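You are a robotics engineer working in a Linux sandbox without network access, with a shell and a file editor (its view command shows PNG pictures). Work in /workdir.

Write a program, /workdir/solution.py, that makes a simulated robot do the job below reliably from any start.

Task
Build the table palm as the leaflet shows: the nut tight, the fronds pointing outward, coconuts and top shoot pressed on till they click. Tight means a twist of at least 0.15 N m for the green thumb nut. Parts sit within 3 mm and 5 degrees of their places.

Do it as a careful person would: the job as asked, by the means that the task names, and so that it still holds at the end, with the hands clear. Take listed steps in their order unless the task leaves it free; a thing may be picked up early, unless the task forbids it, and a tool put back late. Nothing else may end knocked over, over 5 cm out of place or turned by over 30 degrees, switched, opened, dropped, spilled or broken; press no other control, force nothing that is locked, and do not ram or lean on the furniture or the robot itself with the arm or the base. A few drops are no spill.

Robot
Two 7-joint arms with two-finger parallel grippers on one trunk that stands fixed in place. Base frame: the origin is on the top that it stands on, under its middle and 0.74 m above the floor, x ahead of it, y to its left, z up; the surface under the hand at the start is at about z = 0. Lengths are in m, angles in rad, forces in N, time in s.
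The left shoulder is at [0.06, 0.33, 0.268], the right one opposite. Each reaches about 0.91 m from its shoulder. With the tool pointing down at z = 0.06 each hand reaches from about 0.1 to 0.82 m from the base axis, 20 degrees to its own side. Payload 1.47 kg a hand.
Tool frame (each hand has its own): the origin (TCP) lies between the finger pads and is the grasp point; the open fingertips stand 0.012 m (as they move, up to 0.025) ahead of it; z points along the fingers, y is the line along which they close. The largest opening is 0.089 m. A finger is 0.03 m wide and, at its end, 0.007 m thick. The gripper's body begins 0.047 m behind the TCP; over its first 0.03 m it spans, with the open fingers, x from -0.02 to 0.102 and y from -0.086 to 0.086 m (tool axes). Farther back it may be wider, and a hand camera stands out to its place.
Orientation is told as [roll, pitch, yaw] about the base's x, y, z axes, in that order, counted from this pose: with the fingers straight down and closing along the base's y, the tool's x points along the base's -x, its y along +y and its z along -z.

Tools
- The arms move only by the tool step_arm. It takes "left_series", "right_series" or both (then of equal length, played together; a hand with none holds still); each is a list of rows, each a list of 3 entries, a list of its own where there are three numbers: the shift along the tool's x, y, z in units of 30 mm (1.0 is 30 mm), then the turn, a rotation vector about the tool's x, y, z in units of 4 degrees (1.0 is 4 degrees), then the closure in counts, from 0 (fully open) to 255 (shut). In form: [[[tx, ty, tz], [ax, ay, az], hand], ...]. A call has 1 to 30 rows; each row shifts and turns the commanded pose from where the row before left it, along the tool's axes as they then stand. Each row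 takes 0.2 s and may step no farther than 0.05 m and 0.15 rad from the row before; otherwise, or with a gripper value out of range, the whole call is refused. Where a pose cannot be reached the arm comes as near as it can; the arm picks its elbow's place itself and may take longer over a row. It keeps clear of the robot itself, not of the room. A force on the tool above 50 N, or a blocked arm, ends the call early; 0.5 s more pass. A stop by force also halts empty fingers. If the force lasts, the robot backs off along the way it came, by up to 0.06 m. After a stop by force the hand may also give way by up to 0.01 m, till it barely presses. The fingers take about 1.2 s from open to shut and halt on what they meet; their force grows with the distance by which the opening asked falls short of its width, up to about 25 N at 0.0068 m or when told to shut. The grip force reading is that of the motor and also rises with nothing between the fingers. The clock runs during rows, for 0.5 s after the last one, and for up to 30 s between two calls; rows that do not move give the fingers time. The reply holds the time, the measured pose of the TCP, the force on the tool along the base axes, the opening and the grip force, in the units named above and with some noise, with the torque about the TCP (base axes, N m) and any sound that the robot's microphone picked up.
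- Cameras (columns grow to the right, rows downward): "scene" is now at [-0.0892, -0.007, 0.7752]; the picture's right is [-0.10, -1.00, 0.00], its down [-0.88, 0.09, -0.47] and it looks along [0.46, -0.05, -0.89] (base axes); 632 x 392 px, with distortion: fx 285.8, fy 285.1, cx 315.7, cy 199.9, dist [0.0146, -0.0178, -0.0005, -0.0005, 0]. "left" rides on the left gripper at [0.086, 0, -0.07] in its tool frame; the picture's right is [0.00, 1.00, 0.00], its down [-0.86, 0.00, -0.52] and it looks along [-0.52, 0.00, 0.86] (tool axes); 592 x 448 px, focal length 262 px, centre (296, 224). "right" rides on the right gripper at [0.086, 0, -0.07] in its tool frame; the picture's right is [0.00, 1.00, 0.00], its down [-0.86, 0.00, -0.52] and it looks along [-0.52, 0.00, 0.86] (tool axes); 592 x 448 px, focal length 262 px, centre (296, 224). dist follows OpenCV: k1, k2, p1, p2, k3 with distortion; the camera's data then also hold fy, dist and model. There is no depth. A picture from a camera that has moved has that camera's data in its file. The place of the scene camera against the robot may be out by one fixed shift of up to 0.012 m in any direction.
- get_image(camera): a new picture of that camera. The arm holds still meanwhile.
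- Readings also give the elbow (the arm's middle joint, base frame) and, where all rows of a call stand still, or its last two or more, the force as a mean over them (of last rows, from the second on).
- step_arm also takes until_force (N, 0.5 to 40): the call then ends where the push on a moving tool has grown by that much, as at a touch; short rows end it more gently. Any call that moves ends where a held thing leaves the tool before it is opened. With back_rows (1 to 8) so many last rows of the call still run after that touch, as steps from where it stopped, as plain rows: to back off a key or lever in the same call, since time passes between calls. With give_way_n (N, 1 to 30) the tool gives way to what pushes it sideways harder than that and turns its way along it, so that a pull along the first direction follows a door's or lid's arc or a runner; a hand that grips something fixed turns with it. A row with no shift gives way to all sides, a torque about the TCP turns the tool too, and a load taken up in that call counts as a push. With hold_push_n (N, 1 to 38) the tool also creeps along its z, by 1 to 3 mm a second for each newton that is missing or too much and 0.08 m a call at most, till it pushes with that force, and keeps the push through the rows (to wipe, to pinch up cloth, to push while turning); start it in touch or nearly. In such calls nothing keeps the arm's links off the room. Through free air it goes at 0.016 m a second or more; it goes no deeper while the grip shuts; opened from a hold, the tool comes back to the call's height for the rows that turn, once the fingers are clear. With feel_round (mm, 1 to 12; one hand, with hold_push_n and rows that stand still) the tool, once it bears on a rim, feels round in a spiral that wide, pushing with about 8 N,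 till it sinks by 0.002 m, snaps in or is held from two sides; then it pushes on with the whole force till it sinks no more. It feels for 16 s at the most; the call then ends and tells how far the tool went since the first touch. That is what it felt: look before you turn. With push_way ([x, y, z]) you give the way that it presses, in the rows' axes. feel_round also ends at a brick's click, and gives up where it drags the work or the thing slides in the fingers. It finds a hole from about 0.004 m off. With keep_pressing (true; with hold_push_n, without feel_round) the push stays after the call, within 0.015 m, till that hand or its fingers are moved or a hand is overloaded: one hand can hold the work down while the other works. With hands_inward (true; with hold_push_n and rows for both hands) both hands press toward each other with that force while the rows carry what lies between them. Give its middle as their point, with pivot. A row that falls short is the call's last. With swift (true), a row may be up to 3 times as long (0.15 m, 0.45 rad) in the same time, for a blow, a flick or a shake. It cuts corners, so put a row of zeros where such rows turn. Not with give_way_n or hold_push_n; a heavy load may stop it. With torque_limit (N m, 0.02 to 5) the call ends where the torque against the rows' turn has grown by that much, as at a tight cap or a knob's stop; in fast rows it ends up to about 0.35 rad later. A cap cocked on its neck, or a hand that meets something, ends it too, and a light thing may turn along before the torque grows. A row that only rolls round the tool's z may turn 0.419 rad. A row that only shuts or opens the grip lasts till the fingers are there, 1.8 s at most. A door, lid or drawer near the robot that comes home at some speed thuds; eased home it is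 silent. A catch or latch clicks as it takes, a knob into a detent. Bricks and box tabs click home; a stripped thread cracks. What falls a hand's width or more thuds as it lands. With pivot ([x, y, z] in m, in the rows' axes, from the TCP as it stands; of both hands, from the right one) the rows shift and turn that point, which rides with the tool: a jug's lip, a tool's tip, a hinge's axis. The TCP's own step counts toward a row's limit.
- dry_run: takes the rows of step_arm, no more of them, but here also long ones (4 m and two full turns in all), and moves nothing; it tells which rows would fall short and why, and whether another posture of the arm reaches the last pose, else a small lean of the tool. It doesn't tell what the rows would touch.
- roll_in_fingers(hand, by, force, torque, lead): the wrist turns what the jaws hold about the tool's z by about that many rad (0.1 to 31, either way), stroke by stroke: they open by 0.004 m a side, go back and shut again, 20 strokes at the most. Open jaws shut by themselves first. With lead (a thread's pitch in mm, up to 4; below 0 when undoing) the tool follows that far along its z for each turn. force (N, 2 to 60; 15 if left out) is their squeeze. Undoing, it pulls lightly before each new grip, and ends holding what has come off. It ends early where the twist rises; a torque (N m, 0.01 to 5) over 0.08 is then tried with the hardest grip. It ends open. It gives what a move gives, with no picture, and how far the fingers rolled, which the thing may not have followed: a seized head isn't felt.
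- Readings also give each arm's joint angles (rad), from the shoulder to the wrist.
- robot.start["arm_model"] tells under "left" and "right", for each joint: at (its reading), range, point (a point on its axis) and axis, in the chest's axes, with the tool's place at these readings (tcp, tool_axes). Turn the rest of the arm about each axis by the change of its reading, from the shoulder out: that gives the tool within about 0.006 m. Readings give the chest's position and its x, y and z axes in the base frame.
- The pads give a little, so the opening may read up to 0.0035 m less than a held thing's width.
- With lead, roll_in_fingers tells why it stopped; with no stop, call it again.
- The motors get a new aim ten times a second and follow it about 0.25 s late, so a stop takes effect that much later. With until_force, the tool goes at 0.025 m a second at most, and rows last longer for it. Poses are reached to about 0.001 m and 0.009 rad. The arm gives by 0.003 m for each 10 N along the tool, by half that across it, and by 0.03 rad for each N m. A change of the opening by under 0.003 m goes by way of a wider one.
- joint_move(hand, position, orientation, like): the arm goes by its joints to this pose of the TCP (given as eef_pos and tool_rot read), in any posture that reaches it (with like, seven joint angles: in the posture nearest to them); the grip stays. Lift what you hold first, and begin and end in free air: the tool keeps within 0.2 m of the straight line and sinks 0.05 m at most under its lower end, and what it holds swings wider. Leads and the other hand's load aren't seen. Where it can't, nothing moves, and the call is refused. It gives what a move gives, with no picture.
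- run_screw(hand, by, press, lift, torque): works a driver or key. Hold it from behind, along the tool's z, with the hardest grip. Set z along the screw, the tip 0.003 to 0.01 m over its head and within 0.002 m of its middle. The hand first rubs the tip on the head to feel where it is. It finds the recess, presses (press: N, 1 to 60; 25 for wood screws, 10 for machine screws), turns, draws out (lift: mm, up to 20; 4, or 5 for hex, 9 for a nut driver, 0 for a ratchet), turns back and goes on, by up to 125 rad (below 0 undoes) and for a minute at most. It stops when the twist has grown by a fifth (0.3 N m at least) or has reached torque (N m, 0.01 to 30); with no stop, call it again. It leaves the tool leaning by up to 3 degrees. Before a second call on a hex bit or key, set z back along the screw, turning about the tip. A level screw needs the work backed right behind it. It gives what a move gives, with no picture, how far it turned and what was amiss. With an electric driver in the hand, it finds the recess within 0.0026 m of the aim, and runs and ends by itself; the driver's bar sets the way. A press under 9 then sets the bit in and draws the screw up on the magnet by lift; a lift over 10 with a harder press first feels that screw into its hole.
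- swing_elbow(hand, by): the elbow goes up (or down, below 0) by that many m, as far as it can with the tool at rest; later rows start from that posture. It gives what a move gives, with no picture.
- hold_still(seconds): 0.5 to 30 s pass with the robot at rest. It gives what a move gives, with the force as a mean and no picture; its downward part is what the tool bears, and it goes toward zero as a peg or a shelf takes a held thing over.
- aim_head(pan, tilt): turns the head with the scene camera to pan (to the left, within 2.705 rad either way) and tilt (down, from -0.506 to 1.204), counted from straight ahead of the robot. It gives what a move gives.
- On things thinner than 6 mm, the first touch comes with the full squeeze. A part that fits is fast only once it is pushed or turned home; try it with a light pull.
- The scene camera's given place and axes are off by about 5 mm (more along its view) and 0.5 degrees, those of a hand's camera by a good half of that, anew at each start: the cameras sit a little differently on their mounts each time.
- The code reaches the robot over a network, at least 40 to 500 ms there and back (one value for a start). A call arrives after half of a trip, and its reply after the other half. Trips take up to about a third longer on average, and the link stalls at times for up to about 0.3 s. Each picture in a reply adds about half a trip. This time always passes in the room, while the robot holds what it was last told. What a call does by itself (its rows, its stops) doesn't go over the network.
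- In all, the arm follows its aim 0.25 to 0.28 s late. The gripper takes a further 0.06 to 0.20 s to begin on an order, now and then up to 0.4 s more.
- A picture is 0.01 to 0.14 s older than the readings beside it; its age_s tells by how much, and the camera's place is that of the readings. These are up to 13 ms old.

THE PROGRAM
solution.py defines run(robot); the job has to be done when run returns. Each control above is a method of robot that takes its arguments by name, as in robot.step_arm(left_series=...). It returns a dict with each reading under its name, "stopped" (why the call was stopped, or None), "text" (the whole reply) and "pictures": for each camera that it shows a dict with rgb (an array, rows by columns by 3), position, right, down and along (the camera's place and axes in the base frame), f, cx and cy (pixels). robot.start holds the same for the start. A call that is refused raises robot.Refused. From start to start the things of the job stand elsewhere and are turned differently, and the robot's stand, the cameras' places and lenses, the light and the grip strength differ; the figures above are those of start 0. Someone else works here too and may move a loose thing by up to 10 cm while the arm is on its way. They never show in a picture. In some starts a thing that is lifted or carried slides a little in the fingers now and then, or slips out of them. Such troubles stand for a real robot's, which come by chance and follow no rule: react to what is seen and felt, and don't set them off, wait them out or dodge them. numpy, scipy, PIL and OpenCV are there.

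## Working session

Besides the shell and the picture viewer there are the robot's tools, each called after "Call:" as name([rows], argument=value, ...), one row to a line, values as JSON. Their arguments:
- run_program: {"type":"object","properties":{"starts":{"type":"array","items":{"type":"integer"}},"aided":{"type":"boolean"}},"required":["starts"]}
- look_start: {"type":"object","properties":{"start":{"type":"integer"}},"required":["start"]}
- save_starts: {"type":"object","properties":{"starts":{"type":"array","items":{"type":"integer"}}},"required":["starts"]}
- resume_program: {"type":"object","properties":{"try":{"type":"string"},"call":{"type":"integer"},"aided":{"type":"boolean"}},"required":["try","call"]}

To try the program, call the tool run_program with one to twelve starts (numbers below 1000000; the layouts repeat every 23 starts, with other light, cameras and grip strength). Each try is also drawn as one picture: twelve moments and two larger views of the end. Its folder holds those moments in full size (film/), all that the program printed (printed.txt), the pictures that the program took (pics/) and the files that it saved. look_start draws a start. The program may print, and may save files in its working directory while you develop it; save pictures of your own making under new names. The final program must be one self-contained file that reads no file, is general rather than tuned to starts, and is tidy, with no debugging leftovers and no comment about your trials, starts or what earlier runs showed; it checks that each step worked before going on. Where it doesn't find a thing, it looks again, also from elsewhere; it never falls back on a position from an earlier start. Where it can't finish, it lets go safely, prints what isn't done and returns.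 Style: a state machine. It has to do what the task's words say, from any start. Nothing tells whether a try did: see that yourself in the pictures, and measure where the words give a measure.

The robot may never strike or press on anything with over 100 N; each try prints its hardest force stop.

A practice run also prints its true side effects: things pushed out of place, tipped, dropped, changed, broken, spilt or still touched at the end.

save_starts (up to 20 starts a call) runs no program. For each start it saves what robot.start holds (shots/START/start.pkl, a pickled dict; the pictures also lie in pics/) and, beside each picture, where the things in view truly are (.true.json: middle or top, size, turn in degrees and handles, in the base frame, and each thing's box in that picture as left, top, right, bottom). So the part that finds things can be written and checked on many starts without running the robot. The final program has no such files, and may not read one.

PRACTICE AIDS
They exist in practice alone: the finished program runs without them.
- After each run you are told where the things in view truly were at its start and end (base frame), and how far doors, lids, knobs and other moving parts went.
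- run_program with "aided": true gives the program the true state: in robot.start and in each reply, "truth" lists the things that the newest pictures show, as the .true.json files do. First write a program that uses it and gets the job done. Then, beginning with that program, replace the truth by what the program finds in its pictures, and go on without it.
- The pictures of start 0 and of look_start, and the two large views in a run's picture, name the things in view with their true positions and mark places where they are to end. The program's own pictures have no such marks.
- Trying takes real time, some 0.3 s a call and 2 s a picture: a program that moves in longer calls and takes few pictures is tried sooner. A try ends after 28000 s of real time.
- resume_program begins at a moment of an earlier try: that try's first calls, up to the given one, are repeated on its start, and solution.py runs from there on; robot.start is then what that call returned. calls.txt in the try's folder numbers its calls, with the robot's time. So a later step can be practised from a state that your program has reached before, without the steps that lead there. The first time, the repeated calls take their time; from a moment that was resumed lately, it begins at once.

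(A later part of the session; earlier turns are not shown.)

```bash
cd /workdir/dev; cat src/h_table.py src/i_find.py
```

```text
@dataclass(eq=False)
class Part:
    """Its state is "loose", "held", "built" or, if it has turned out to be something else, "stranger"."""
    shape: Shape
    pose: np.ndarray
    state: str = "loose"
    score: float = 0.0
    confirmed: bool = False
    failures: list = field(default_factory=list)

    @property
    def middle(self):
        return carry(self.pose, self.shape.middle)

    @property
    def solids(self):
        return [carry(self.pose, solid) for solid in self.shape.solids]

    @property
    def footprint(self):
        mask = np.zeros(MAP_CELLS, np.uint8)
        for solid in self.solids:
            mark_footprint(mask, solid)
        return mask > 0


TRUNK_PLATE = grid((-0.12, 0.076), (-0.03, 0.03), (0.075, 0.115))
LINK_RADIUS = 0.045
# What a hand keeps off, as ends and radius: for the left arm, from its own shoulder's foot or from the parked arm's.
OWN_FOOT = [((0, 0, 0), (0, 0, 0.163), 0.085), ((0, 0, 0), (0, 0, 0.3), 0.072)]
PARKED_ARM = [((0, 0, 0), (0, 0, 0.6), 0.081), ((0.062, 0.03, 0.273), (0.055, 0.031, 0.382), 0.071)]
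MAST = [((-0.06, 0, 0.1), (-0.11, 0, 0.8), 0.025)]


class Table:
    """All that is known of the things on the table, and how the arms get about among them."""

    def __init__(self, arms):
        self.arms, self.parts = arms, []
        self.clutter = np.zeros(MAP_CELLS, np.float32)
        self.top = np.zeros(MAP_CELLS, bool)
        self.feet = np.zeros(MAP_CELLS, np.float32)
        for arm in arms:
            self.feet[footprint(circle(0.064, 0, centre=arm.shoulder))] = 0.015
            self.feet[footprint(circle(0.05, 0, centre=arm.shoulder))] = 0.33
        self.feet[footprint(circle(0.052, 0))] = 0.075
        self.feet[footprint(grid((-0.1, 0.02), (-0.02, 0.02), (0,)))] = 0.8
        self.columns = np.maximum(self.feet, footprint(TRUNK_PLATE) * np.float32(TRUNK_PLATE[:, 2].max()))

    def other(self, arm):
        return self.arms[arm is self.arms[0]]

    def those(self, state, shape=None):
        return [part for part in self.parts if part.state == state and shape in (None, part.shape)]

    def lacking(self):
        """How many parts of each shape are not known to be anywhere."""
        known = [part.shape for part in self.parts if part.state != "stranger"]
        return {shape: count - known.count(shape) for shape, count in KIT.items() if known.count(shape) < count}

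    def map_clutter(self, scans):
        """Maps what the scans show besides the known parts and the robot."""
        layers = np.array([scan.heights_apart_from(self.parts, [other for other in scans if other is not scan])
                           for scan in scans])
        seen = np.isfinite(layers).any(0) & (widened(self.columns, 0.016) == 0)
        highest, usual = np.zeros((2,) + MAP_CELLS, np.float32)
        highest[seen], usual[seen] = np.nanmax(layers[:, seen], 0), np.nanmedian(layers[:, seen], 0)
        hidden = widened(np.uint8(sum((part.footprint for part in self.parts), np.zeros(MAP_CELLS)) > 0), 0.012) > 0
        self.clutter = np.maximum(tall_things(highest, ~seen), low_things(usual, ~seen, hidden)) * ~hidden
        if self.parts:
            self.top |= footprint(np.array([part.middle for part in self.parts]), 0.04)

    def admit(self, part):
        """Adds a part that may so far have been mapped as clutter."""
        self.parts.append(part)
        self.clutter[(widened(np.uint8(part.footprint), 0.012) > 0) & (self.clutter < 0.061)] = 0

    def relief(self, *left_out):
        tops = [(solid[:, 2].max(), solid) for part in self.parts if part not in left_out and part.state != "held"
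                for solid in part.solids]
        heights = np.zeros(MAP_CELLS, np.float32)
        for top, corners in sorted(tops, key=first):
            mark_footprint(heights, corners, top)
        return Relief(np.maximum(heights, self.clutter), self.columns)

    def elbow_room(self, arm, poses, links, gap):
        """How far the hand and the links stay off the rest of the robot, the other arm parked."""
        hand, room = carry(poses, hand_outline(round(gap, 2))), np.full(len(poses), 0.1)
        for capsules, foot in ((OWN_FOOT, arm.shoulder), (PARKED_ARM, self.other(arm).shoulder), (MAST, np.zeros(3))):
            for points, girth in [(hand, 0)] + [(links, LINK_RADIUS)] * (capsules is not OWN_FOOT):
                local = (points - foot * (1, 1, 0)) * (1, arm.outward, 1)
                near = norm(local[..., :2]).min(1) < 0.25
                for start, end, radius in capsules if near.any() else ():
                    room[near] = np.minimum(room[near], distance_to_segment(local[near], start, end).min(1) - radius - girth)
        return room

    def judge(self, arm, poses, gap, relief):
        """A cost for each tool pose: infinite where it is out of reach or touches something."""
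        costs = np.full(len(poses), np.inf)
        clear = np.nonzero(relief.hand_clearance(poses, gap) > 0.5 * MM)[0]
        if len(clear):
            joints, room = arm.postures(poses[clear])
            clear, joints, room = clear[room > 0.03], joints[room > 0.03], room[room > 0.03]
        if len(clear):
            links = arm.links(joints)
            crowding = -self.elbow_room(arm, poses[clear], links, gap)
            strain = 4 * np.maximum(0.45 - room, 0) + 120 * np.maximum(crowding + 0.02, 0)
            strain += 0.1 * np.abs(joints[:, 6]) + 0.3 * np.maximum(np.abs(joints[:, 4]) - 0.8, 0)
            costs[clear] = np.where((crowding < 0) & (relief.arm_clearance(links) > 0), strain, np.inf)
        return costs

    def lifted(self, arm, poses, points, relief, level):
        """The poses raised to pass over everything (`level`: with no dip or slope), and how well the arm can take them."""
        line = poses[:, 2, 3].copy()
        needed = line - relief.clearance(carry(poses, points), 0.016) + 0.016
        for _ in range(3):
            needed = ndimage.maximum_filter1d(needed, 3)
            floor = np.maximum(needed, min(line[0], line[-1]) if level else line)
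            poses[:, 2, 3] = np.minimum(np.maximum.accumulate(floor), np.maximum.accumulate(floor[::-1])[::-1])
            joints, room = arm.postures(poses)
            links = arm.links(joints)
            lacking = np.maximum(-relief.arm_clearance(links), 0)
            if lacking.max() < 2 * MM and poses[:, 2, 3].max() < 0.55:
                return poses, min(room.min(), 10 * self.elbow_room(arm, poses, links, arm.gap).min())
            needed = np.where(lacking > 0, poses[:, 2, 3] + lacking + 5 * MM, needed)
        return poses, -np.inf

    def route(self, arm, goal, relief, load=None):
        """Poses that lead up, over everything and straight down to goal, or None. `load`: held points, tool frame."""
        points = np.vstack(hand_points(round(arm.gap, 2)) + (() if load is None else (load,)))
        start, end = arm.polar(arm.aim, arm.joints[6]), arm.polar(goal, arm.postures(goal[None])[0][0, 6])
        detours = [[np.r_[radius, station[1:4], lean * station[4:]] for station in (start, end)]
                   for radius, lean in ((0.42, 0), (0.3, 1), (0.3, 0), (0.55, 1), (0.23, 1), (0.23, 0))]
        awkward = []
        for detour in [[]] + detours:
            poses = np.array([arm.aim] + arm.sweep([start, *detour, end]))
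            poses, ease = self.lifted(arm, poses, points, relief, load is not None)
            path = [arm.aim]
            for pose in [*poses, goal] if np.isfinite(ease) else ():
                if norm(difference(pose, path[-1])) > 1e-4:
                    path += straight(path[-1], pose, 0.045 if load is None else 0.035, 0.14)
            path = path[1:] or path
            if ease > 0 and arm.reaches(path):
                return path
            if -np.inf < ease <= 0:
                awkward.append((-ease, path))
        return next((path for _, path in sorted(awkward, key=first)[:3] if arm.reaches(path)), None)

    def perch(self, arm, pose):
        """The place high up, between the shoulder and a pose, where the arm can safely move by its joints."""
        _, bearing, _, twist, _, _ = arm.polar(pose)
        bearing = arm.outward * np.clip(arm.outward * bearing, -60 * DEG * self.other(arm).parked, 100 * DEG)
        return arm.from_polar(0.42, bearing, HIGH, np.clip(twist, -2.7, 2.7))

    def rise(self, arm, load=None):
        if arm.aim[2, 3] < HIGH - 0.03:
            upward = straight(arm.aim, frame([*arm.aim[:2, 3], HIGH], arm.aim[:3, :3]))
            arm.play(self.route(arm, self.perch(arm, arm.aim), self.relief(), load) or upward)
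        if arm.pose[2, 3] < HIGH - 0.08:
            raise Setback("the hand can't rise")

    def park(self, arm):
        if not arm.parked:
            self.rise(arm)
            arm.swing_to(arm.parking)

    def way_to(self, arm, goal, relief, load=None, bearable_drift=-1):
        """A route to goal, for which an arm that is parked, has wandered far or finds none first swings round."""
        path = None if arm.parked or arm.drift > 1.0 else self.route(arm, goal, relief, load)
        if path is None and (arm.parked or arm.drift > bearable_drift):
            self.rise(arm, load)
            arm.swing_to(self.perch(arm, goal))
            path = self.route(arm, goal, relief, load)
        return path

    def vantage_points(self, arm, target, radius, distance, tilts, relief):
        """Tool poses from which the arm's camera sees a thing, and their costs."""
        sight = (LENS @ arm.mount)[:3] @ np.array([[0, 0], [-0.22, 0], [0.975, 0], [0, 1]])
        options = list(itertools.product(np.arange(0, 360, 24) * DEG, np.array(tilts) * DEG,
                                         np.array([1, 1.25, 1.6, 2.1]) * distance))
        poses = np.array([tool_pose(target, yaw, tilt) @ shift(*-(sight @ (far, 1))) for yaw, tilt, far in options])
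        costs = self.judge(arm, poses, arm.gap, relief) + [2.5 * (far / distance - 1) for _, _, far in options]
        eyes = carry(poses, LENS[:3, 3])
        costs[~relief.open_sight(eyes, target, radius) | (relief.hand_clearance(poses, arm.gap) < 0.015)] = np.inf
        return poses, costs

    def views_of(self, arm, target, radius, distance, apart, tilts=(-25, -5, 20, 42)):
        """Yields pictures of a place, each from another side."""
        relief = self.relief()
        poses, costs = self.vantage_points(arm, target, radius, distance, tilts, relief)
        sights = carry(poses, LENS[:3, 3]) - target
        twists = np.array([arm.polar(pose)[3] for pose in poses])
        while np.isfinite(costs).any():
            best = np.argmin(costs + 0.35 * np.abs(twists - arm.polar(arm.aim, arm.joints[6])[3]))
            path = self.way_to(arm, poses[best], relief, bearable_drift=0.5)
            costs[best] = np.inf
            if path is not None:
                arm.play(path, settle=2)
                costs += 6 * np.maximum(1 - angle_between(sights, sights[best]) / apart, 0)
                yield arm.look()

    def overviews_of(self, arm, target):
        return self.views_of(arm, target, 0.03, 0.3, 45 * DEG, (10, 25, 45))

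    def scans_of(self, arm, place):
        """Yields scans of the table round a place, each from another side."""
        for view in self.overviews_of(arm, np.r_[place[:2], 0.02]):
            station, views = arm.aim, [view]
            inward = turn(z=heading(arm.shoulder - station[:3, 3]))
            for step in ((0, 0.05, 0), (0.05, 0, 0)):
                paths = (self.route(arm, shift(*carry(inward, step) * sign) @ station, self.relief()) for sign in (1, -1))
                path = next(filter(None, paths), None)
                if path:
                    arm.play(path, settle=2)
                    views.append(arm.look())
            if len(views) == 3:
                yield Scan(views)


SURVEYS = [[(0.28, -50, 10), (0.28, 10, 10), (0.28, 70, 10), (0.54, 45, 22), (0.54, 3, 22), (0.54, -38, 22)],
           [(0.25, -25, 0), (0.25, 40, 0), (0.25, 105, 0), (0.58, 75, 32), (0.58, 25, 32), (0.58, -18, 32)],
           [(0.4, -45, 20), (0.4, 25, 20), (0.4, 95, 20), (0.66, 55, 42), (0.66, 12, 42), (0.66, -30, 42)]]
SURVEY_HEIGHT = 0.38


def survey(arms, stations):
    """Both hands pass over the table, side by side, and scan it from each station (radius, bearing, tilt)."""
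    scans = []
    for arm in arms:
        arm.closure = 255
    mirrored = [station for _, ring in itertools.groupby(stations, lambda station: station[0])
                for station in list(ring)[::-1]]
    for pair in zip(stations, mirrored):
        views = {arm: [] for arm in arms}
        for offset in ((0, 0), (0, 0.06), (0.06, 0)):
            paths = {}
            for arm, (radius, bearing, tilt) in zip(arms, pair):
                bearing = arm.outward * bearing * DEG
                station = arm.from_polar(radius, bearing, SURVEY_HEIGHT, tilt=tilt * DEG)
                paths[arm] = arm.arc(shift(*turn(z=bearing)[:2, :2] @ offset) @ station)
            play_together(paths, settle=2)
            for arm in arms:
                views[arm].append(arm.look())
        scans += [Scan(trio) for trio in views.values() if norm(trio[0].eye - trio[2].eye) > 0.04]
    return scans

# ---------------------------------------------------------------- finding the parts

LIKELY, SURE = 0.25, 0.58
LYING = np.array([0.004, 0.004, 0.0012, 0.012, 0.012, 0.15])
ON_TABLE = np.array([0.003, 0.003, 1e-6, 1e-6, 1e-6, 0.1])
PROPPED = np.array([0.005, 0.005, 0.004, 0.2, 0.2, 0.15])


def leeway(shape):
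    return PROPPED if shape is FROND else LYING


def merit(shape, pose, views):
    """How well the better of these pictures bear a pose out; the others may have something in the way."""
    maps = [evidence(shape, pose, view.coarse(pose[:3, 3]), 4) for view in views]
    scores = sorted((scores[3:6, 3:6].max() - 0.7 * np.quantile(scores, 0.3) for scores in maps), reverse=True)
    return float(np.mean(scores[:max(2, (2 * len(scores) + 2) // 3)]))


def best_shift(shape, pose, view, radius):
    """The pose shifted level, by up to about `radius`, to where a picture bears it out best; and how well."""
    middle = carry(pose, shape.middle)
    view = view.coarse(middle)
    reach = int(np.clip(radius * view.focal / norm(view.eye - middle), 3, 40))
    scores = evidence(shape, pose, view, reach, 60)
    offset = np.array(np.unravel_index(scores.argmax(), scores.shape)[::-1]) - reach
    return scores.max(), shift(*view.on_level(view.project(middle) + offset, middle[2]) - middle) @ pose


def search(shape, place, views, radius, rests=slice(None), level=0.0):
    """The merit and pose of the best fit that lies within `radius` of a place. The first picture guides the search."""
    guesses, ground = [], shift(*place[:2], level)
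    for lies in shape.lies[rests]:
        guesses += sorted((best_shift(shape, ground @ lie, views[0], radius) for lie in lies), key=first)[-2:]
    least = max(0.28, 0.8 * max(map(first, guesses), default=0))
    coarse = [view.coarse(ground[:3, 3]) for view in views]
    poses = [refine(shape, pose, coarse, leeway(shape), (3, 2, 1.5))
             for score, pose in sorted(guesses, key=first)[-5:] if score > least]
    return max([(merit(shape, pose, views), pose) for pose in poses], key=first, default=(0.0, None))


def sighted_near(part, views):
    """The merit and pose of a part near where it is thought to be, on the table or not."""
    pose = refine(part.shape, part.pose, views, PROPPED)
    lying = search(part.shape, part.middle, views, 0.015)
    return max(lying, (merit(part.shape, pose, views) - 0.05, pose), key=first)


def likely_places(shape, scans):
    """Places where the scans saw something low of the shape's colour, the clearest first."""
    seen = np.zeros(MAP_CELLS, np.float32)
    for scan in scans:
        low = (scan.points[:, 2] > scan.level + 0.007) & (scan.points[:, 2] < 0.06)
        own = np.zeros(MAP_CELLS, np.float32)
        np.maximum.at(own, cells(scan.points[low]), shape.likeness(hue(scan.colours[low])))
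        seen += own
    width = 0.009 if shape in (FROND, BASE) else max(0.4 * shape.radius, 0.006)
    seen = np.sqrt(seen)
    if shape is BASE:
        distance = np.hypot(*np.mgrid[-18:19, -18:19]) * CELL
        rim, inside = np.abs(distance - 0.062) < 0.006, distance < 0.046
        seen = cv2.filter2D(seen, -1, rim / rim.sum() - inside / inside.sum())
    seen = cv2.GaussianBlur(seen, (0, 0), 1 if shape is BASE else width / CELL)
    peaks = np.argwhere((seen == widened(seen, 2 * width)) & (seen > 0.16))
    return [MAP_CORNER + (peak + 0.5) * CELL for peak in sorted(peaks, key=lambda peak: -seen[tuple(peak)])]


def clearest_views(views, place, radius, relief, count=5):
    """The pictures that show all of a place, near and with nothing in the way."""
    target = np.r_[place[:2], 0.015]
    views = [view for view in views if view.local(target)[2] > 0.05
             and view.shows(view.project(circle(radius, 0.015, 8, place))).all()]
    if not views:
        return []
    eyes = np.array([view.eye for view in views])
    costs = norm(eyes - target) + 0.1 * angle_between(eyes - target, (0, 0, 1))
    costs += 1.0 * ~relief.open_sight(eyes, target + (0, 0, 0.02), radius)
    chosen = []
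    while len(chosen) < count and costs.min() < 1.0:
        best = costs.argmin()
        chosen.append(views[best])
        costs += 0.1 * (norm(eyes - eyes[best]) < 0.1)
        costs[best] = np.inf
    return chosen


def overlap(one, other):
    """Whether two parts would take up the same room."""
    if norm(one.middle[:2] - other.middle[:2]) > one.shape.radius + other.shape.radius:
        return False
    masks = one.footprint, other.footprint
    return (masks[0] & masks[1]).sum() > 0.4 * min(mask.sum() for mask in masks)


def hemmed_in(part, relief):
    """How much of the table round a part is covered: what looks like a part on or in another thing is none."""
    own = np.uint8(part.footprint)
    round_it = widened(own, 0.02) > widened(own, 0.008)
    return np.mean(np.maximum(relief.heights, relief.columns)[round_it] > 0.009)


def find_parts(scans, wanted, known, relief):
    """Parts in these scans besides the known ones: as many of each shape as `wanted`, and two runners-up."""
    views, fits, found = [view for scan in scans for view in scan.views], [], []
    for rests in (slice(1), slice(1, None)):
        for shape in wanted:
            for place in likely_places(shape, scans)[:12 if shape is BASE else 200]:
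                sure = [part for part in found if part.score > SURE]
                if sum(part.shape is shape for part in sure) == wanted[shape] and rests.start:
                    break
                if any(norm(part.middle[:2] - place) < part.shape.radius and part.footprint[cells(place)]
                       for part in known + sure):
                    continue
                clearest = clearest_views(views, place, min(shape.radius, 0.065), relief)
                radius = {BASE: 0.012, FROND: 0.026}.get(shape, 0.01 + 0.55 * shape.radius)
                score, pose = search(shape, place, clearest, radius, rests) if clearest else (0, None)
                if score > LIKELY:
                    fits.append(Part(shape, grounded(shape, pose), score=score))
                    fits[-1].score -= 0.3 * max(hemmed_in(fits[-1], relief) - 0.15, 0)
                    found = best_of(fits, wanted, known)
    find_parts.fits = fits  #D
    return found + best_of(fits, dict.fromkeys(wanted, 2), known + found)


def grounded(shape, pose):
    """The pose, set on the table if it is nearly there."""
    lowest = carry(pose, shape.corners)[:, 2].min()
    return shift(z=-lowest) @ pose if lowest < 2 * MM else pose


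def best_of(fits, wanted, known):
    """The best fits that leave each other room, no more of a shape than wanted."""
    chosen = []
    for part in sorted(fits, key=lambda fit: -fit.score):
        lacking = wanted.get(part.shape, 0) - sum(other.shape is part.shape for other in chosen)
        if lacking > 0 and not any(overlap(part, other) for other in known + chosen):
            chosen.append(part)
    return chosen


def settled(shape, pose, views):
    """The pose as the full pictures give it. A part that lies as it would on the bare table is laid exactly so."""
    pose = refine(shape, pose, views, np.maximum(leeway(shape), [0, 0, 0.003, 0.05, 0.05, 0]), (3, 2, 1.5))
    if (shape is not FROND and abs(pose[2, 2]) > np.cos(6 * DEG)
            and abs(carry(pose, shape.corners)[:, 2].min()) < 3.5 * MM):
        lie = shape.resting(UPRIGHT if pose[2, 2] > 0 else UPSIDE_DOWN)
        pose = shift(*carry(pose, shape.middle)[:2]) @ turn(z=heading(pose[:, 0]) - heading(lie[:, 0])) @ lie
        pose = refine(shape, pose, views, ON_TABLE, (2, 1.5))
    return pose
```

```bash
cd /workdir/dev; cat src/j_plan.py
```

```text
# ---------------------------------------------------------------- ways to hold a part

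@dataclass(eq=False)
class Grip:
    """Where the fingers close on a shape (mm, degrees): about `centre`, along the y axis as turned by `axes`.

    The fingertips go `depth` past the centre but stay above `floor`; `slides` move them along the tool's x.
    As they close, the fingers may right the part by one of the `rolls`."""
    centre: tuple
    width: float
    floor: float
    tilts: tuple
    slides: tuple = (0,)
    spin_step: float = 15
    depth: float = 6
    mounts: bool = True
    cost: float = 0.0
    axes: np.ndarray = field(default_factory=turn)
    rolls: tuple = (0,)


def carrying(centre, width, spin_step=30, slides=(0,), **more):
    """A grip from any side that serves to move or turn a part, but not to mount it."""
    return Grip(centre, width, 1.8, tuple(range(-180, 180, 15)), slides, spin_step, mounts=False, **more)


LEANING = tuple(range(-30, 61, 10))
GRIPS = {
    **{ring: [Grip((0, 0, 11.4), width, 1.8, (-27, -31, -35, -37, 54), (-9, 3, 6), 30), carrying((0, 0, 11.4), width)]
       for ring, width in zip(RINGS, (50.2, 42.2, 34.8))},
    COLLAR: [Grip((0, 0, 20), 21.6, 11, (0, -12, 12, -24, 24, -34, 45), (-7, 0, 7), depth=8),
             carrying((0, 0, 20), 21.6), carrying((0, 0, 4), 69.6, depth=4)],
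    CROWN: [Grip((0, 0, 21), 28, 15.8, (0, -10, 10, -22, 22, -34, 34), (-9, -4, 0, 4, 9)),
            carrying((0, 0, 7), 84.8, cost=2)],
    NUT: [Grip((0, 0, 13), 25.2, 3, (0,), depth=7), carrying((0, 0, 13), 25.2, depth=4)],
    COCONUT: [Grip((0, 0, 16), 20.4, 9.5, LEANING, (-7, 0, 7)), carrying((0, 0, 16), 20.4, 15)],
    SHOOT: [Grip((0, 0, 30), 19, 9, LEANING, (-7, 0, 7), 60, 10), carrying((0, 0, 8), 13.6, 15, (-9, 0, 9)),
            carrying((0, 0, 34), 19, 60, (-9, 0, 9))],
    FROND: [Grip((-1, 0, 31), 5.8, 0, (-32, 32), (-10, 10), 180, 3),
            Grip((0, 0, 23), 9.2, 14.5, (-10, 0, 10), (0,), 180, 7, cost=2),
            carrying((0, 0, 16), 5.8, 180, (-9, 0, 9), depth=5, rolls=(0, -22, 22)),
            carrying((53, 0, 44.2), 8, 180, axes=turn(y=5 * DEG) @ turn(x=-90 * DEG), cost=0.3),
            carrying((53, 0, 42), 31.4, 180, cost=1.5)]}
UNSEEN_BULK = {FROND: [np.vstack([grid((x,), (-width, width), heights) for x, width, heights in (
    (0, 0.1, (28, 31)), (10, 2.9, (31, 33.5)), (18, 5.3, (34, 38)), (34, 10.2, (40, 43)))]) * MM]}


@dataclass(eq=False)
class Hold:
    """A pose of the tool in a part's frame. Holds of one family differ only by the part's symmetry."""
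    grip: Grip
    pose: np.ndarray
    cost: float
    family: tuple
    opening: float = 0.0
    misread: np.ndarray = None
    merit: float = 0.0
    failures: int = 0

    @property
    def width(self):
        return self.grip.width * MM

    @property
    def centre(self):
        return np.multiply(self.grip.centre, MM)

    def agrees_with(self, gap):
        return max(self.width - 7 * MM, 2 * MM) < gap < self.width + 6.5 * MM


def holds(grip, lying=None):
    """The ways to apply a grip, the fingertips as deep as its floor and the table under a part `lying` so allow."""
    found, width = [], grip.width * MM
    corners = grid((-0.0155, 0.0155), (-width / 2 - 0.007, width / 2 + 0.007), (0,))
    origin = shift(*np.multiply(grip.centre, MM)) @ grip.axes
    for spun, tilt in itertools.product(np.arange(0, 360, grip.spin_step), grip.tilts):
        centred = origin @ tool_pose((0, 0, 0), spun * DEG, tilt * DEG)
        limits, awkward = [(centred, grip.floor * MM)] if centred[2, 2] < -0.3 else [], 0.0
        if lying is not None:
            world = lying @ centred
            if world[2, 2] > -0.4 or abs(world[2, 1]) > 0.45:
                continue
            limits.append((world, 1.8 * MM))
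            awkward = 1.2 * (1 + world[2, 2]) + 3 * abs(world[2, 1])
        for slide in grip.slides:
            ends = corners - (slide * MM, 0, 0)
            depth = min([grip.depth * MM] + [(carry(pose, ends)[:, 2].min() - floor) / -pose[2, 2] for pose, floor in limits])
            if depth > 1.4 * MM:
                cost = grip.cost + 0.25 * (grip.depth - depth / MM) + 0.03 * abs(slide) + awkward
                family = (grip.centre, grip.mounts, tilt, slide, spun if grip.spin_step == 180 else 0)
                found.append(Hold(grip, centred @ shift(-slide * MM, 0, depth - fingertip(width)), cost, family))
    return found


@lru_cache(maxsize=None)
def shape_points(shape):
    return skin(shape.solids + UNSEEN_BULK.get(shape, []), 2.5 * MM)


def points_of(parts):
    return np.vstack([np.zeros((0, 3))] + [carry(part.pose, shape_points(part.shape)) for part in parts])


def hand_distance(tool, gap, points, way=(0, 0, 0), enough=5 * MM):
    """About how near the hand comes to these points, at this pose and while it moves straight from it by `way`."""
    local = np.float32(tool[:3, :3].T) @ np.float32(points - tool[:3, 3]).T
    nearest = enough
    for solid in hand_solids(round(gap, 4)):
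        swept = np.vstack([solid, solid + way @ tool[:3, :3]])
        near = local
        for axis, low, high in zip(range(3), swept.min(0) - enough, swept.max(0) + enough):
            near = near[:, (near[axis] > low) & (near[axis] < high)]
        if near.size:
            faces = ConvexHull(swept).equations
            nearest = min(nearest, (faces[:, :3] @ near + faces[:, 3:]).max(0).min())
        if nearest < 0:
            break
    return nearest


def fits(shape, hold):
    """Whether the fingers reach the gripped faces without meeting the rest of the part."""
    return hand_distance(hold.pose, hold.width + 1.2 * MM, shape_points(shape)) > 0


def hands_agree(giving, taking):
    """Whether two hands can hold a part together, and each draw straight back from it."""
    if angle_between(giving.pose[:3, 2], taking.pose[:3, 2]) < 55 * DEG:
        return False
    for moving, resting in ((taking, giving), (giving, taking)):
        points = carry(resting.pose, np.vstack(hand_points(round(resting.width, 3))))
        for gap in (moving.width, min(moving.width + WIDE, OPEN)):
            if hand_distance(moving.pose, gap, points, -STAND_OFF * moving.pose[:3, 2]) < 3.5 * MM:
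                return False
    return True


# ---------------------------------------------------------------- planning a part's way to its seat

WIDE, NARROW, STAND_OFF, FAR_OFF = 14 * MM, 7 * MM, 40 * MM, 110 * MM
MOST_CHANGES = 3


def way_up(tool):
    """The steepest way up on which the pads slide along what lies between them."""
    return unit(UP - tool[2, 1] * tool[:3, 1])


@dataclass(eq=False)
class Step:
    """Take, put down, hand over or mount: by which arm and hold, where the part is then, and what follows."""
    kind: str
    cost: float
    arm: Arm
    hold: Hold
    pose: np.ndarray
    then: "Step" = None
    way_out: np.ndarray = None

    @property
    def tool(self):
        return self.pose @ self.hold.pose

    @property
    def length(self):
        return 1 + (self.then.length if self.then else 0)

    def followed_by(self, step):
        self.then, self.cost = step, self.cost + step.cost
        return self

    def likeness(self, other):
        same_turn = norm(spin(self.tool @ inverse(other.tool))) < 30 * DEG
        return ((self.arm is other.arm) * (0.4 + 1.5 * same_turn) + 0.4 * (self.hold.grip is other.hold.grip)
                + 0.8 * (self.hold.family == other.hold.family))


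def cheapest(steps):
    return min(filter(None, steps), key=lambda step: step.cost, default=None)


def first_found(steps):
    return next(filter(None, steps), None)


class Planner:
    """Finds the steps that bring a part to one of these seats or, with no seats, to a free place on the table."""

    def __init__(self, table, part, seats=()):
        self.table, self.part, self.shape, self.seats = table, part, part.shape, np.array(seats)
        self.others = [other for other in table.parts if other is not part]
        self.built = [other for other in self.others if other.state == "built"]
        self.ground = Relief(table.clutter, table.feet)
        self.loose, self.all = table.relief(part, *self.built), table.relief(part)
        self.known = {}

    def first_step(self):
        return first_found(self.take(self.part.pose, changes) for changes in range(MOST_CHANGES + 1))

    def next_step(self, arm, hold):
        return first_found(self.onward(arm, hold, changes) for changes in range(MOST_CHANGES + 1))

    def can_take(self):
        return any(self.takes(self.part.pose))

    def remembered(self, key, work, *arguments):
            self.known[key] = work(*arguments)

    def burdened(self, step):
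        """The step, made dearer by its likeness to those that have failed."""
        step.cost += sum(step.likeness(failed) for failed in self.part.failures)
        return step

    def surroundings(self, pose):
        points = np.vstack([points_of(self.others), skin([TRUNK_PLATE], 0.005)])
        return points[norm(points[:, :2] - pose[:2, 3]) < 0.3]

    def clear_way(self, step, lying):
        """Finds the opening and the way by which the hand gets to the part `lying` so, and out with it."""
        tool, hold, own = step.tool, step.hold, carry(lying, shape_points(self.shape))
        near = self.remembered(lying.tobytes(), self.surroundings, lying)
        gaps = [min(hold.width + play, OPEN) for play in (WIDE, NARROW)]
        ways = STAND_OFF * way_up(tool), -0.05 * tool[:3, 2], -0.11 * tool[:3, 2]
        for (narrow, gap), (number, way) in itertools.product(enumerate(gaps), enumerate(ways)):
            passed = np.array([shift(*share * way) @ tool for share in np.linspace(0, 1, 5)])
            if (self.ground.hand_clearance(passed, gap).min() > 0
                    and (own[:, 2].min() > 0.04 or self.all.clearance(own + way, 0) > 0)
                    and self.all.hand_clearance(passed[-1:], gap)[0] > 0
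                    and hand_distance(tool, gap, own, way) > 1 * MM and hand_distance(tool, gap, near, way) > 1.2 * MM
                    and np.isfinite(self.table.judge(step.arm, passed[-1:], gap, self.all)[0])):
                hold.opening, step.way_out, step.cost = gap, way, step.cost + 0.8 * narrow + 0.5 * number
                return True
        return False

    def takes(self, lying, mounting_only=False):
        """Yields the ways to take the part `lying` so: the best of each family and arm, best first."""
        options = []
        for grip in GRIPS[self.shape]:
            for roll in grip.rolls if grip.mounts or not mounting_only else ():
                centre = shift(*np.multiply(grip.centre, MM))
                pose = lying @ centre @ turn(x=roll * DEG) @ inverse(centre)
                applied = [hold for hold in holds(grip, pose) if fits(self.shape, hold)]
                for arm in self.table.arms if applied else ():
                    tools = pose @ np.array([hold.pose for hold in applied])
                    costs = self.table.judge(arm, tools, applied[0].width + NARROW, self.ground) + 0.1 * abs(roll)
                    options += [self.burdened(Step("take", cost + hold.cost, arm, copy.copy(hold), pose))
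                                for cost, hold in zip(costs, applied) if np.isfinite(cost)]
        served = set()
        for step in sorted(options, key=lambda option: option.cost):
            if (step.arm, step.hold.family) not in served and self.clear_way(step, lying):
                served.add((step.arm, step.hold.family))
                yield step

    def take(self, pose, changes):
        """The best take from which the part gets there with so many changes of hold."""
        best, successes = None, 0
        for step in self.takes(pose, len(self.seats) and not changes):
            if best and (step.cost > best.cost + 1 or successes > (2 if changes else 12)):
                break
            onward = self.remembered((step.arm, step.hold.family, changes), self.onward, step.arm, step.hold, changes)
            if onward:
                best, successes = cheapest([best, step.followed_by(onward)]), successes + 1
        return best

    def onward(self, arm, hold, changes):
        if not len(self.seats):
            return self.put_down(arm, hold)
        if not changes:
            return self.mount(arm, hold) if hold.grip.mounts else None
        return cheapest([self.put_down(arm, hold, changes), self.hand_over(arm, hold, changes)])

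    def mount(self, arm, hold):
        tools = self.seats @ hold.pose
        above = shift(z=ROD_TOP + 0.03 - min(self.seats[0][2, 3], 0.17))
        costs = self.table.judge(arm, tools, hold.width + NARROW, self.loose)
        costs = (costs + self.table.judge(arm, above @ tools, hold.width, self.loose)) / 2 + 1.5 * (1 + tools[:, 2, 2])
        if self.shape is FROND:
            leaves = carry(self.seats, FROND.middle)
            costs += sum(3 * np.maximum(1 - norm(leaves[:, :2] - other.middle[:2]) / 0.16, 0)
                         for other in self.others if other.state == "loose")
        points = self.remembered("built", points_of, self.built)
        steps = [self.burdened(Step("mount", cost, arm, hold, seat)) for cost, seat in zip(costs, self.seats)
                 if np.isfinite(cost)]
        best = None
        for step in sorted(steps, key=lambda option: option.cost):
            if best and best.cost <= step.cost:
                break
            room = hand_distance(step.tool, hold.width, points, 0.03 * UP, 6 * MM)
            if room > 0:
                room = min(room, 1 * MM + hand_distance(step.tool, hold.width + NARROW, points, 0.03 * UP))
            if room > (2 * MM if hold.misread is None else 0.5 * MM):
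                step.cost += 0.12 * (6 - room / MM) ** 2
                best = cheapest([best, step])
        return best

    def free_spots(self):
        """Clear places on the table, near the palm but not under its fronds."""
        blocked = (np.maximum(self.all.heights, self.all.columns) > 0) | ~self.table.top
        room = ndimage.distance_transform_edt(~blocked) * CELL - self.shape.radius
        spots = MAP_CORNER + (np.argwhere(room[::5, ::5] > 0.012) * 5 + 0.5) * CELL
        distances = norm(spots - self.built[0].pose[:2, 3])
        costs = np.abs(distances - 0.27) * np.where(distances < 0.27, 8, 2) + 30 * np.maximum(0.06 - room[cells(spots)], 0)
        costs += sum(15 * np.maximum(0.27 - norm(spots - arm.shoulder[:2]), 0) for arm in self.table.arms)
        chosen = []
        for spot in spots[np.argsort(costs)]:
            if len(chosen) < 6 and all(norm(spot - other) > 0.1 for other in chosen):
                chosen.append(spot)
        return chosen

    def put_down(self, arm, hold, changes=0):
        """Where to put the part down so that it can be taken better; with no `changes`, just anywhere."""
        hand = carry(hold.pose, np.vstack(hand_solids(round(hold.width + NARROW, 4))))
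        symmetry = self.shape.period or 15 * DEG
        for rest in self.shape.rests:
            downs = [carry(turn(z=angle), unit(np.array(rest, float))) for angle in np.arange(0, 6.28, symmetry)]
            down = max(downs, key=lambda down: down @ hold.pose[:3, 2] - 3 * abs(down @ hold.pose[:3, 1]))
            lie = self.shape.resting(down)
            if (rest is IN_RACK or down @ hold.pose[:3, 2] < 0.4 or abs(down @ hold.pose[:3, 1]) > 0.45
                    or carry(lie, hand)[:, 2].min() < 0.8 * MM):
                continue
            for order, spot in enumerate(self.remembered("spots", self.free_spots)):
                poses = np.array([shift(*spot) @ turn(z=yaw * DEG) @ lie for yaw in range(0, 360, 20)])
                costs = self.table.judge(arm, poses @ hold.pose, hold.width + NARROW, self.all) + 0.2 * order
                for index in np.argsort(costs)[:min(3, np.isfinite(costs).sum())]:
                    step = Step("put down", costs[index] + 1, arm, hold, poses[index])
                    if not changes:
                        return step
                    again = self.remembered((step.pose.tobytes(), changes), self.take, step.pose, changes - 1)
                    if again:
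                        return step.followed_by(again)
                if np.isfinite(costs).any() and (changes > 1 or order > 2):
                    break
        return None

    def hand_over(self, arm, hold, changes):
        if self.shape is COCONUT:
            return None
        other, steps = self.table.other(arm), []
        for taking in self.remembered("in the air", self.holds_in_the_air):
            if len(steps) < 3 and (taking.grip.mounts or changes > 1) and hands_agree(hold, taking):
                onward = self.remembered((other, taking.family, changes - 1), self.onward, other, taking, changes - 1)
                meeting = onward and self.meeting(arm, hold, taking)
                if meeting:
                    steps.append(self.burdened(meeting.followed_by(onward)))
        return cheapest(steps)

    def holds_in_the_air(self):
        found = []
        for hold in sorted((hold for grip in GRIPS[self.shape] for hold in holds(grip)), key=lambda hold: hold.cost):
            hold.opening = min(hold.width + WIDE, OPEN)
            if fits(self.shape, hold) and hand_distance(hold.pose, hold.opening, shape_points(self.shape),
                                                        -STAND_OFF * hold.pose[:3, 2]) > 1.5 * MM:
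                found.append(hold)
        return found

    def meeting(self, arm, giving, taking):
        """Where in the air one arm best holds the part for the other."""
        other, one, two = self.table.other(arm), giving.pose[:3, 2], taking.pose[:3, 2]
        across = unit(one - two)
        between = unit(one + two) if norm(one + two) > 0.1 else unit(np.cross(across, giving.pose[:3, 1] + 0.01))
        level = frame(axes=Rotation.align_vectors([(0, -arm.outward, 0), (0, 0, -1)], [across, between])[0].as_matrix())
        poses = np.array([shift(*place) @ turn(z=yaw * DEG) @ turn(x=lean * DEG) @ turn(y=swing * DEG) @ level
                          @ shift(*-self.shape.middle)
                          for place in grid((0.3, 0.4, 0.5), (0,), (0.25, 0.36))
                          for yaw in (-30, 0, 30) for lean in (-20, 0, 20) for swing in range(-90, 91, 30)])
        costs = np.zeros(len(poses))
        for back, (hand, hold) in itertools.product((0, FAR_OFF), ((arm, giving), (other, taking))):
            left = np.isfinite(costs)
            if not left.any():
                return None
            tools = poses[left] @ hold.pose @ shift(z=-back)
            costs[left] += self.table.judge(hand, tools, OPEN, self.all) / 2 + 1.5 * np.maximum(tools[:, 2, 2] + 0.4, 0)
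            costs[left] += np.where(self.all.hand_clearance(tools, OPEN) < 0.04, np.inf, 0)
        best = costs.argmin()
        if np.isinf(costs[best]):
            return None
        step = Step("hand over", costs[best] + 2 + taking.cost, other, copy.copy(taking), poses[best])
        step.way_out = -STAND_OFF * step.tool[:3, 2]
        return step
```

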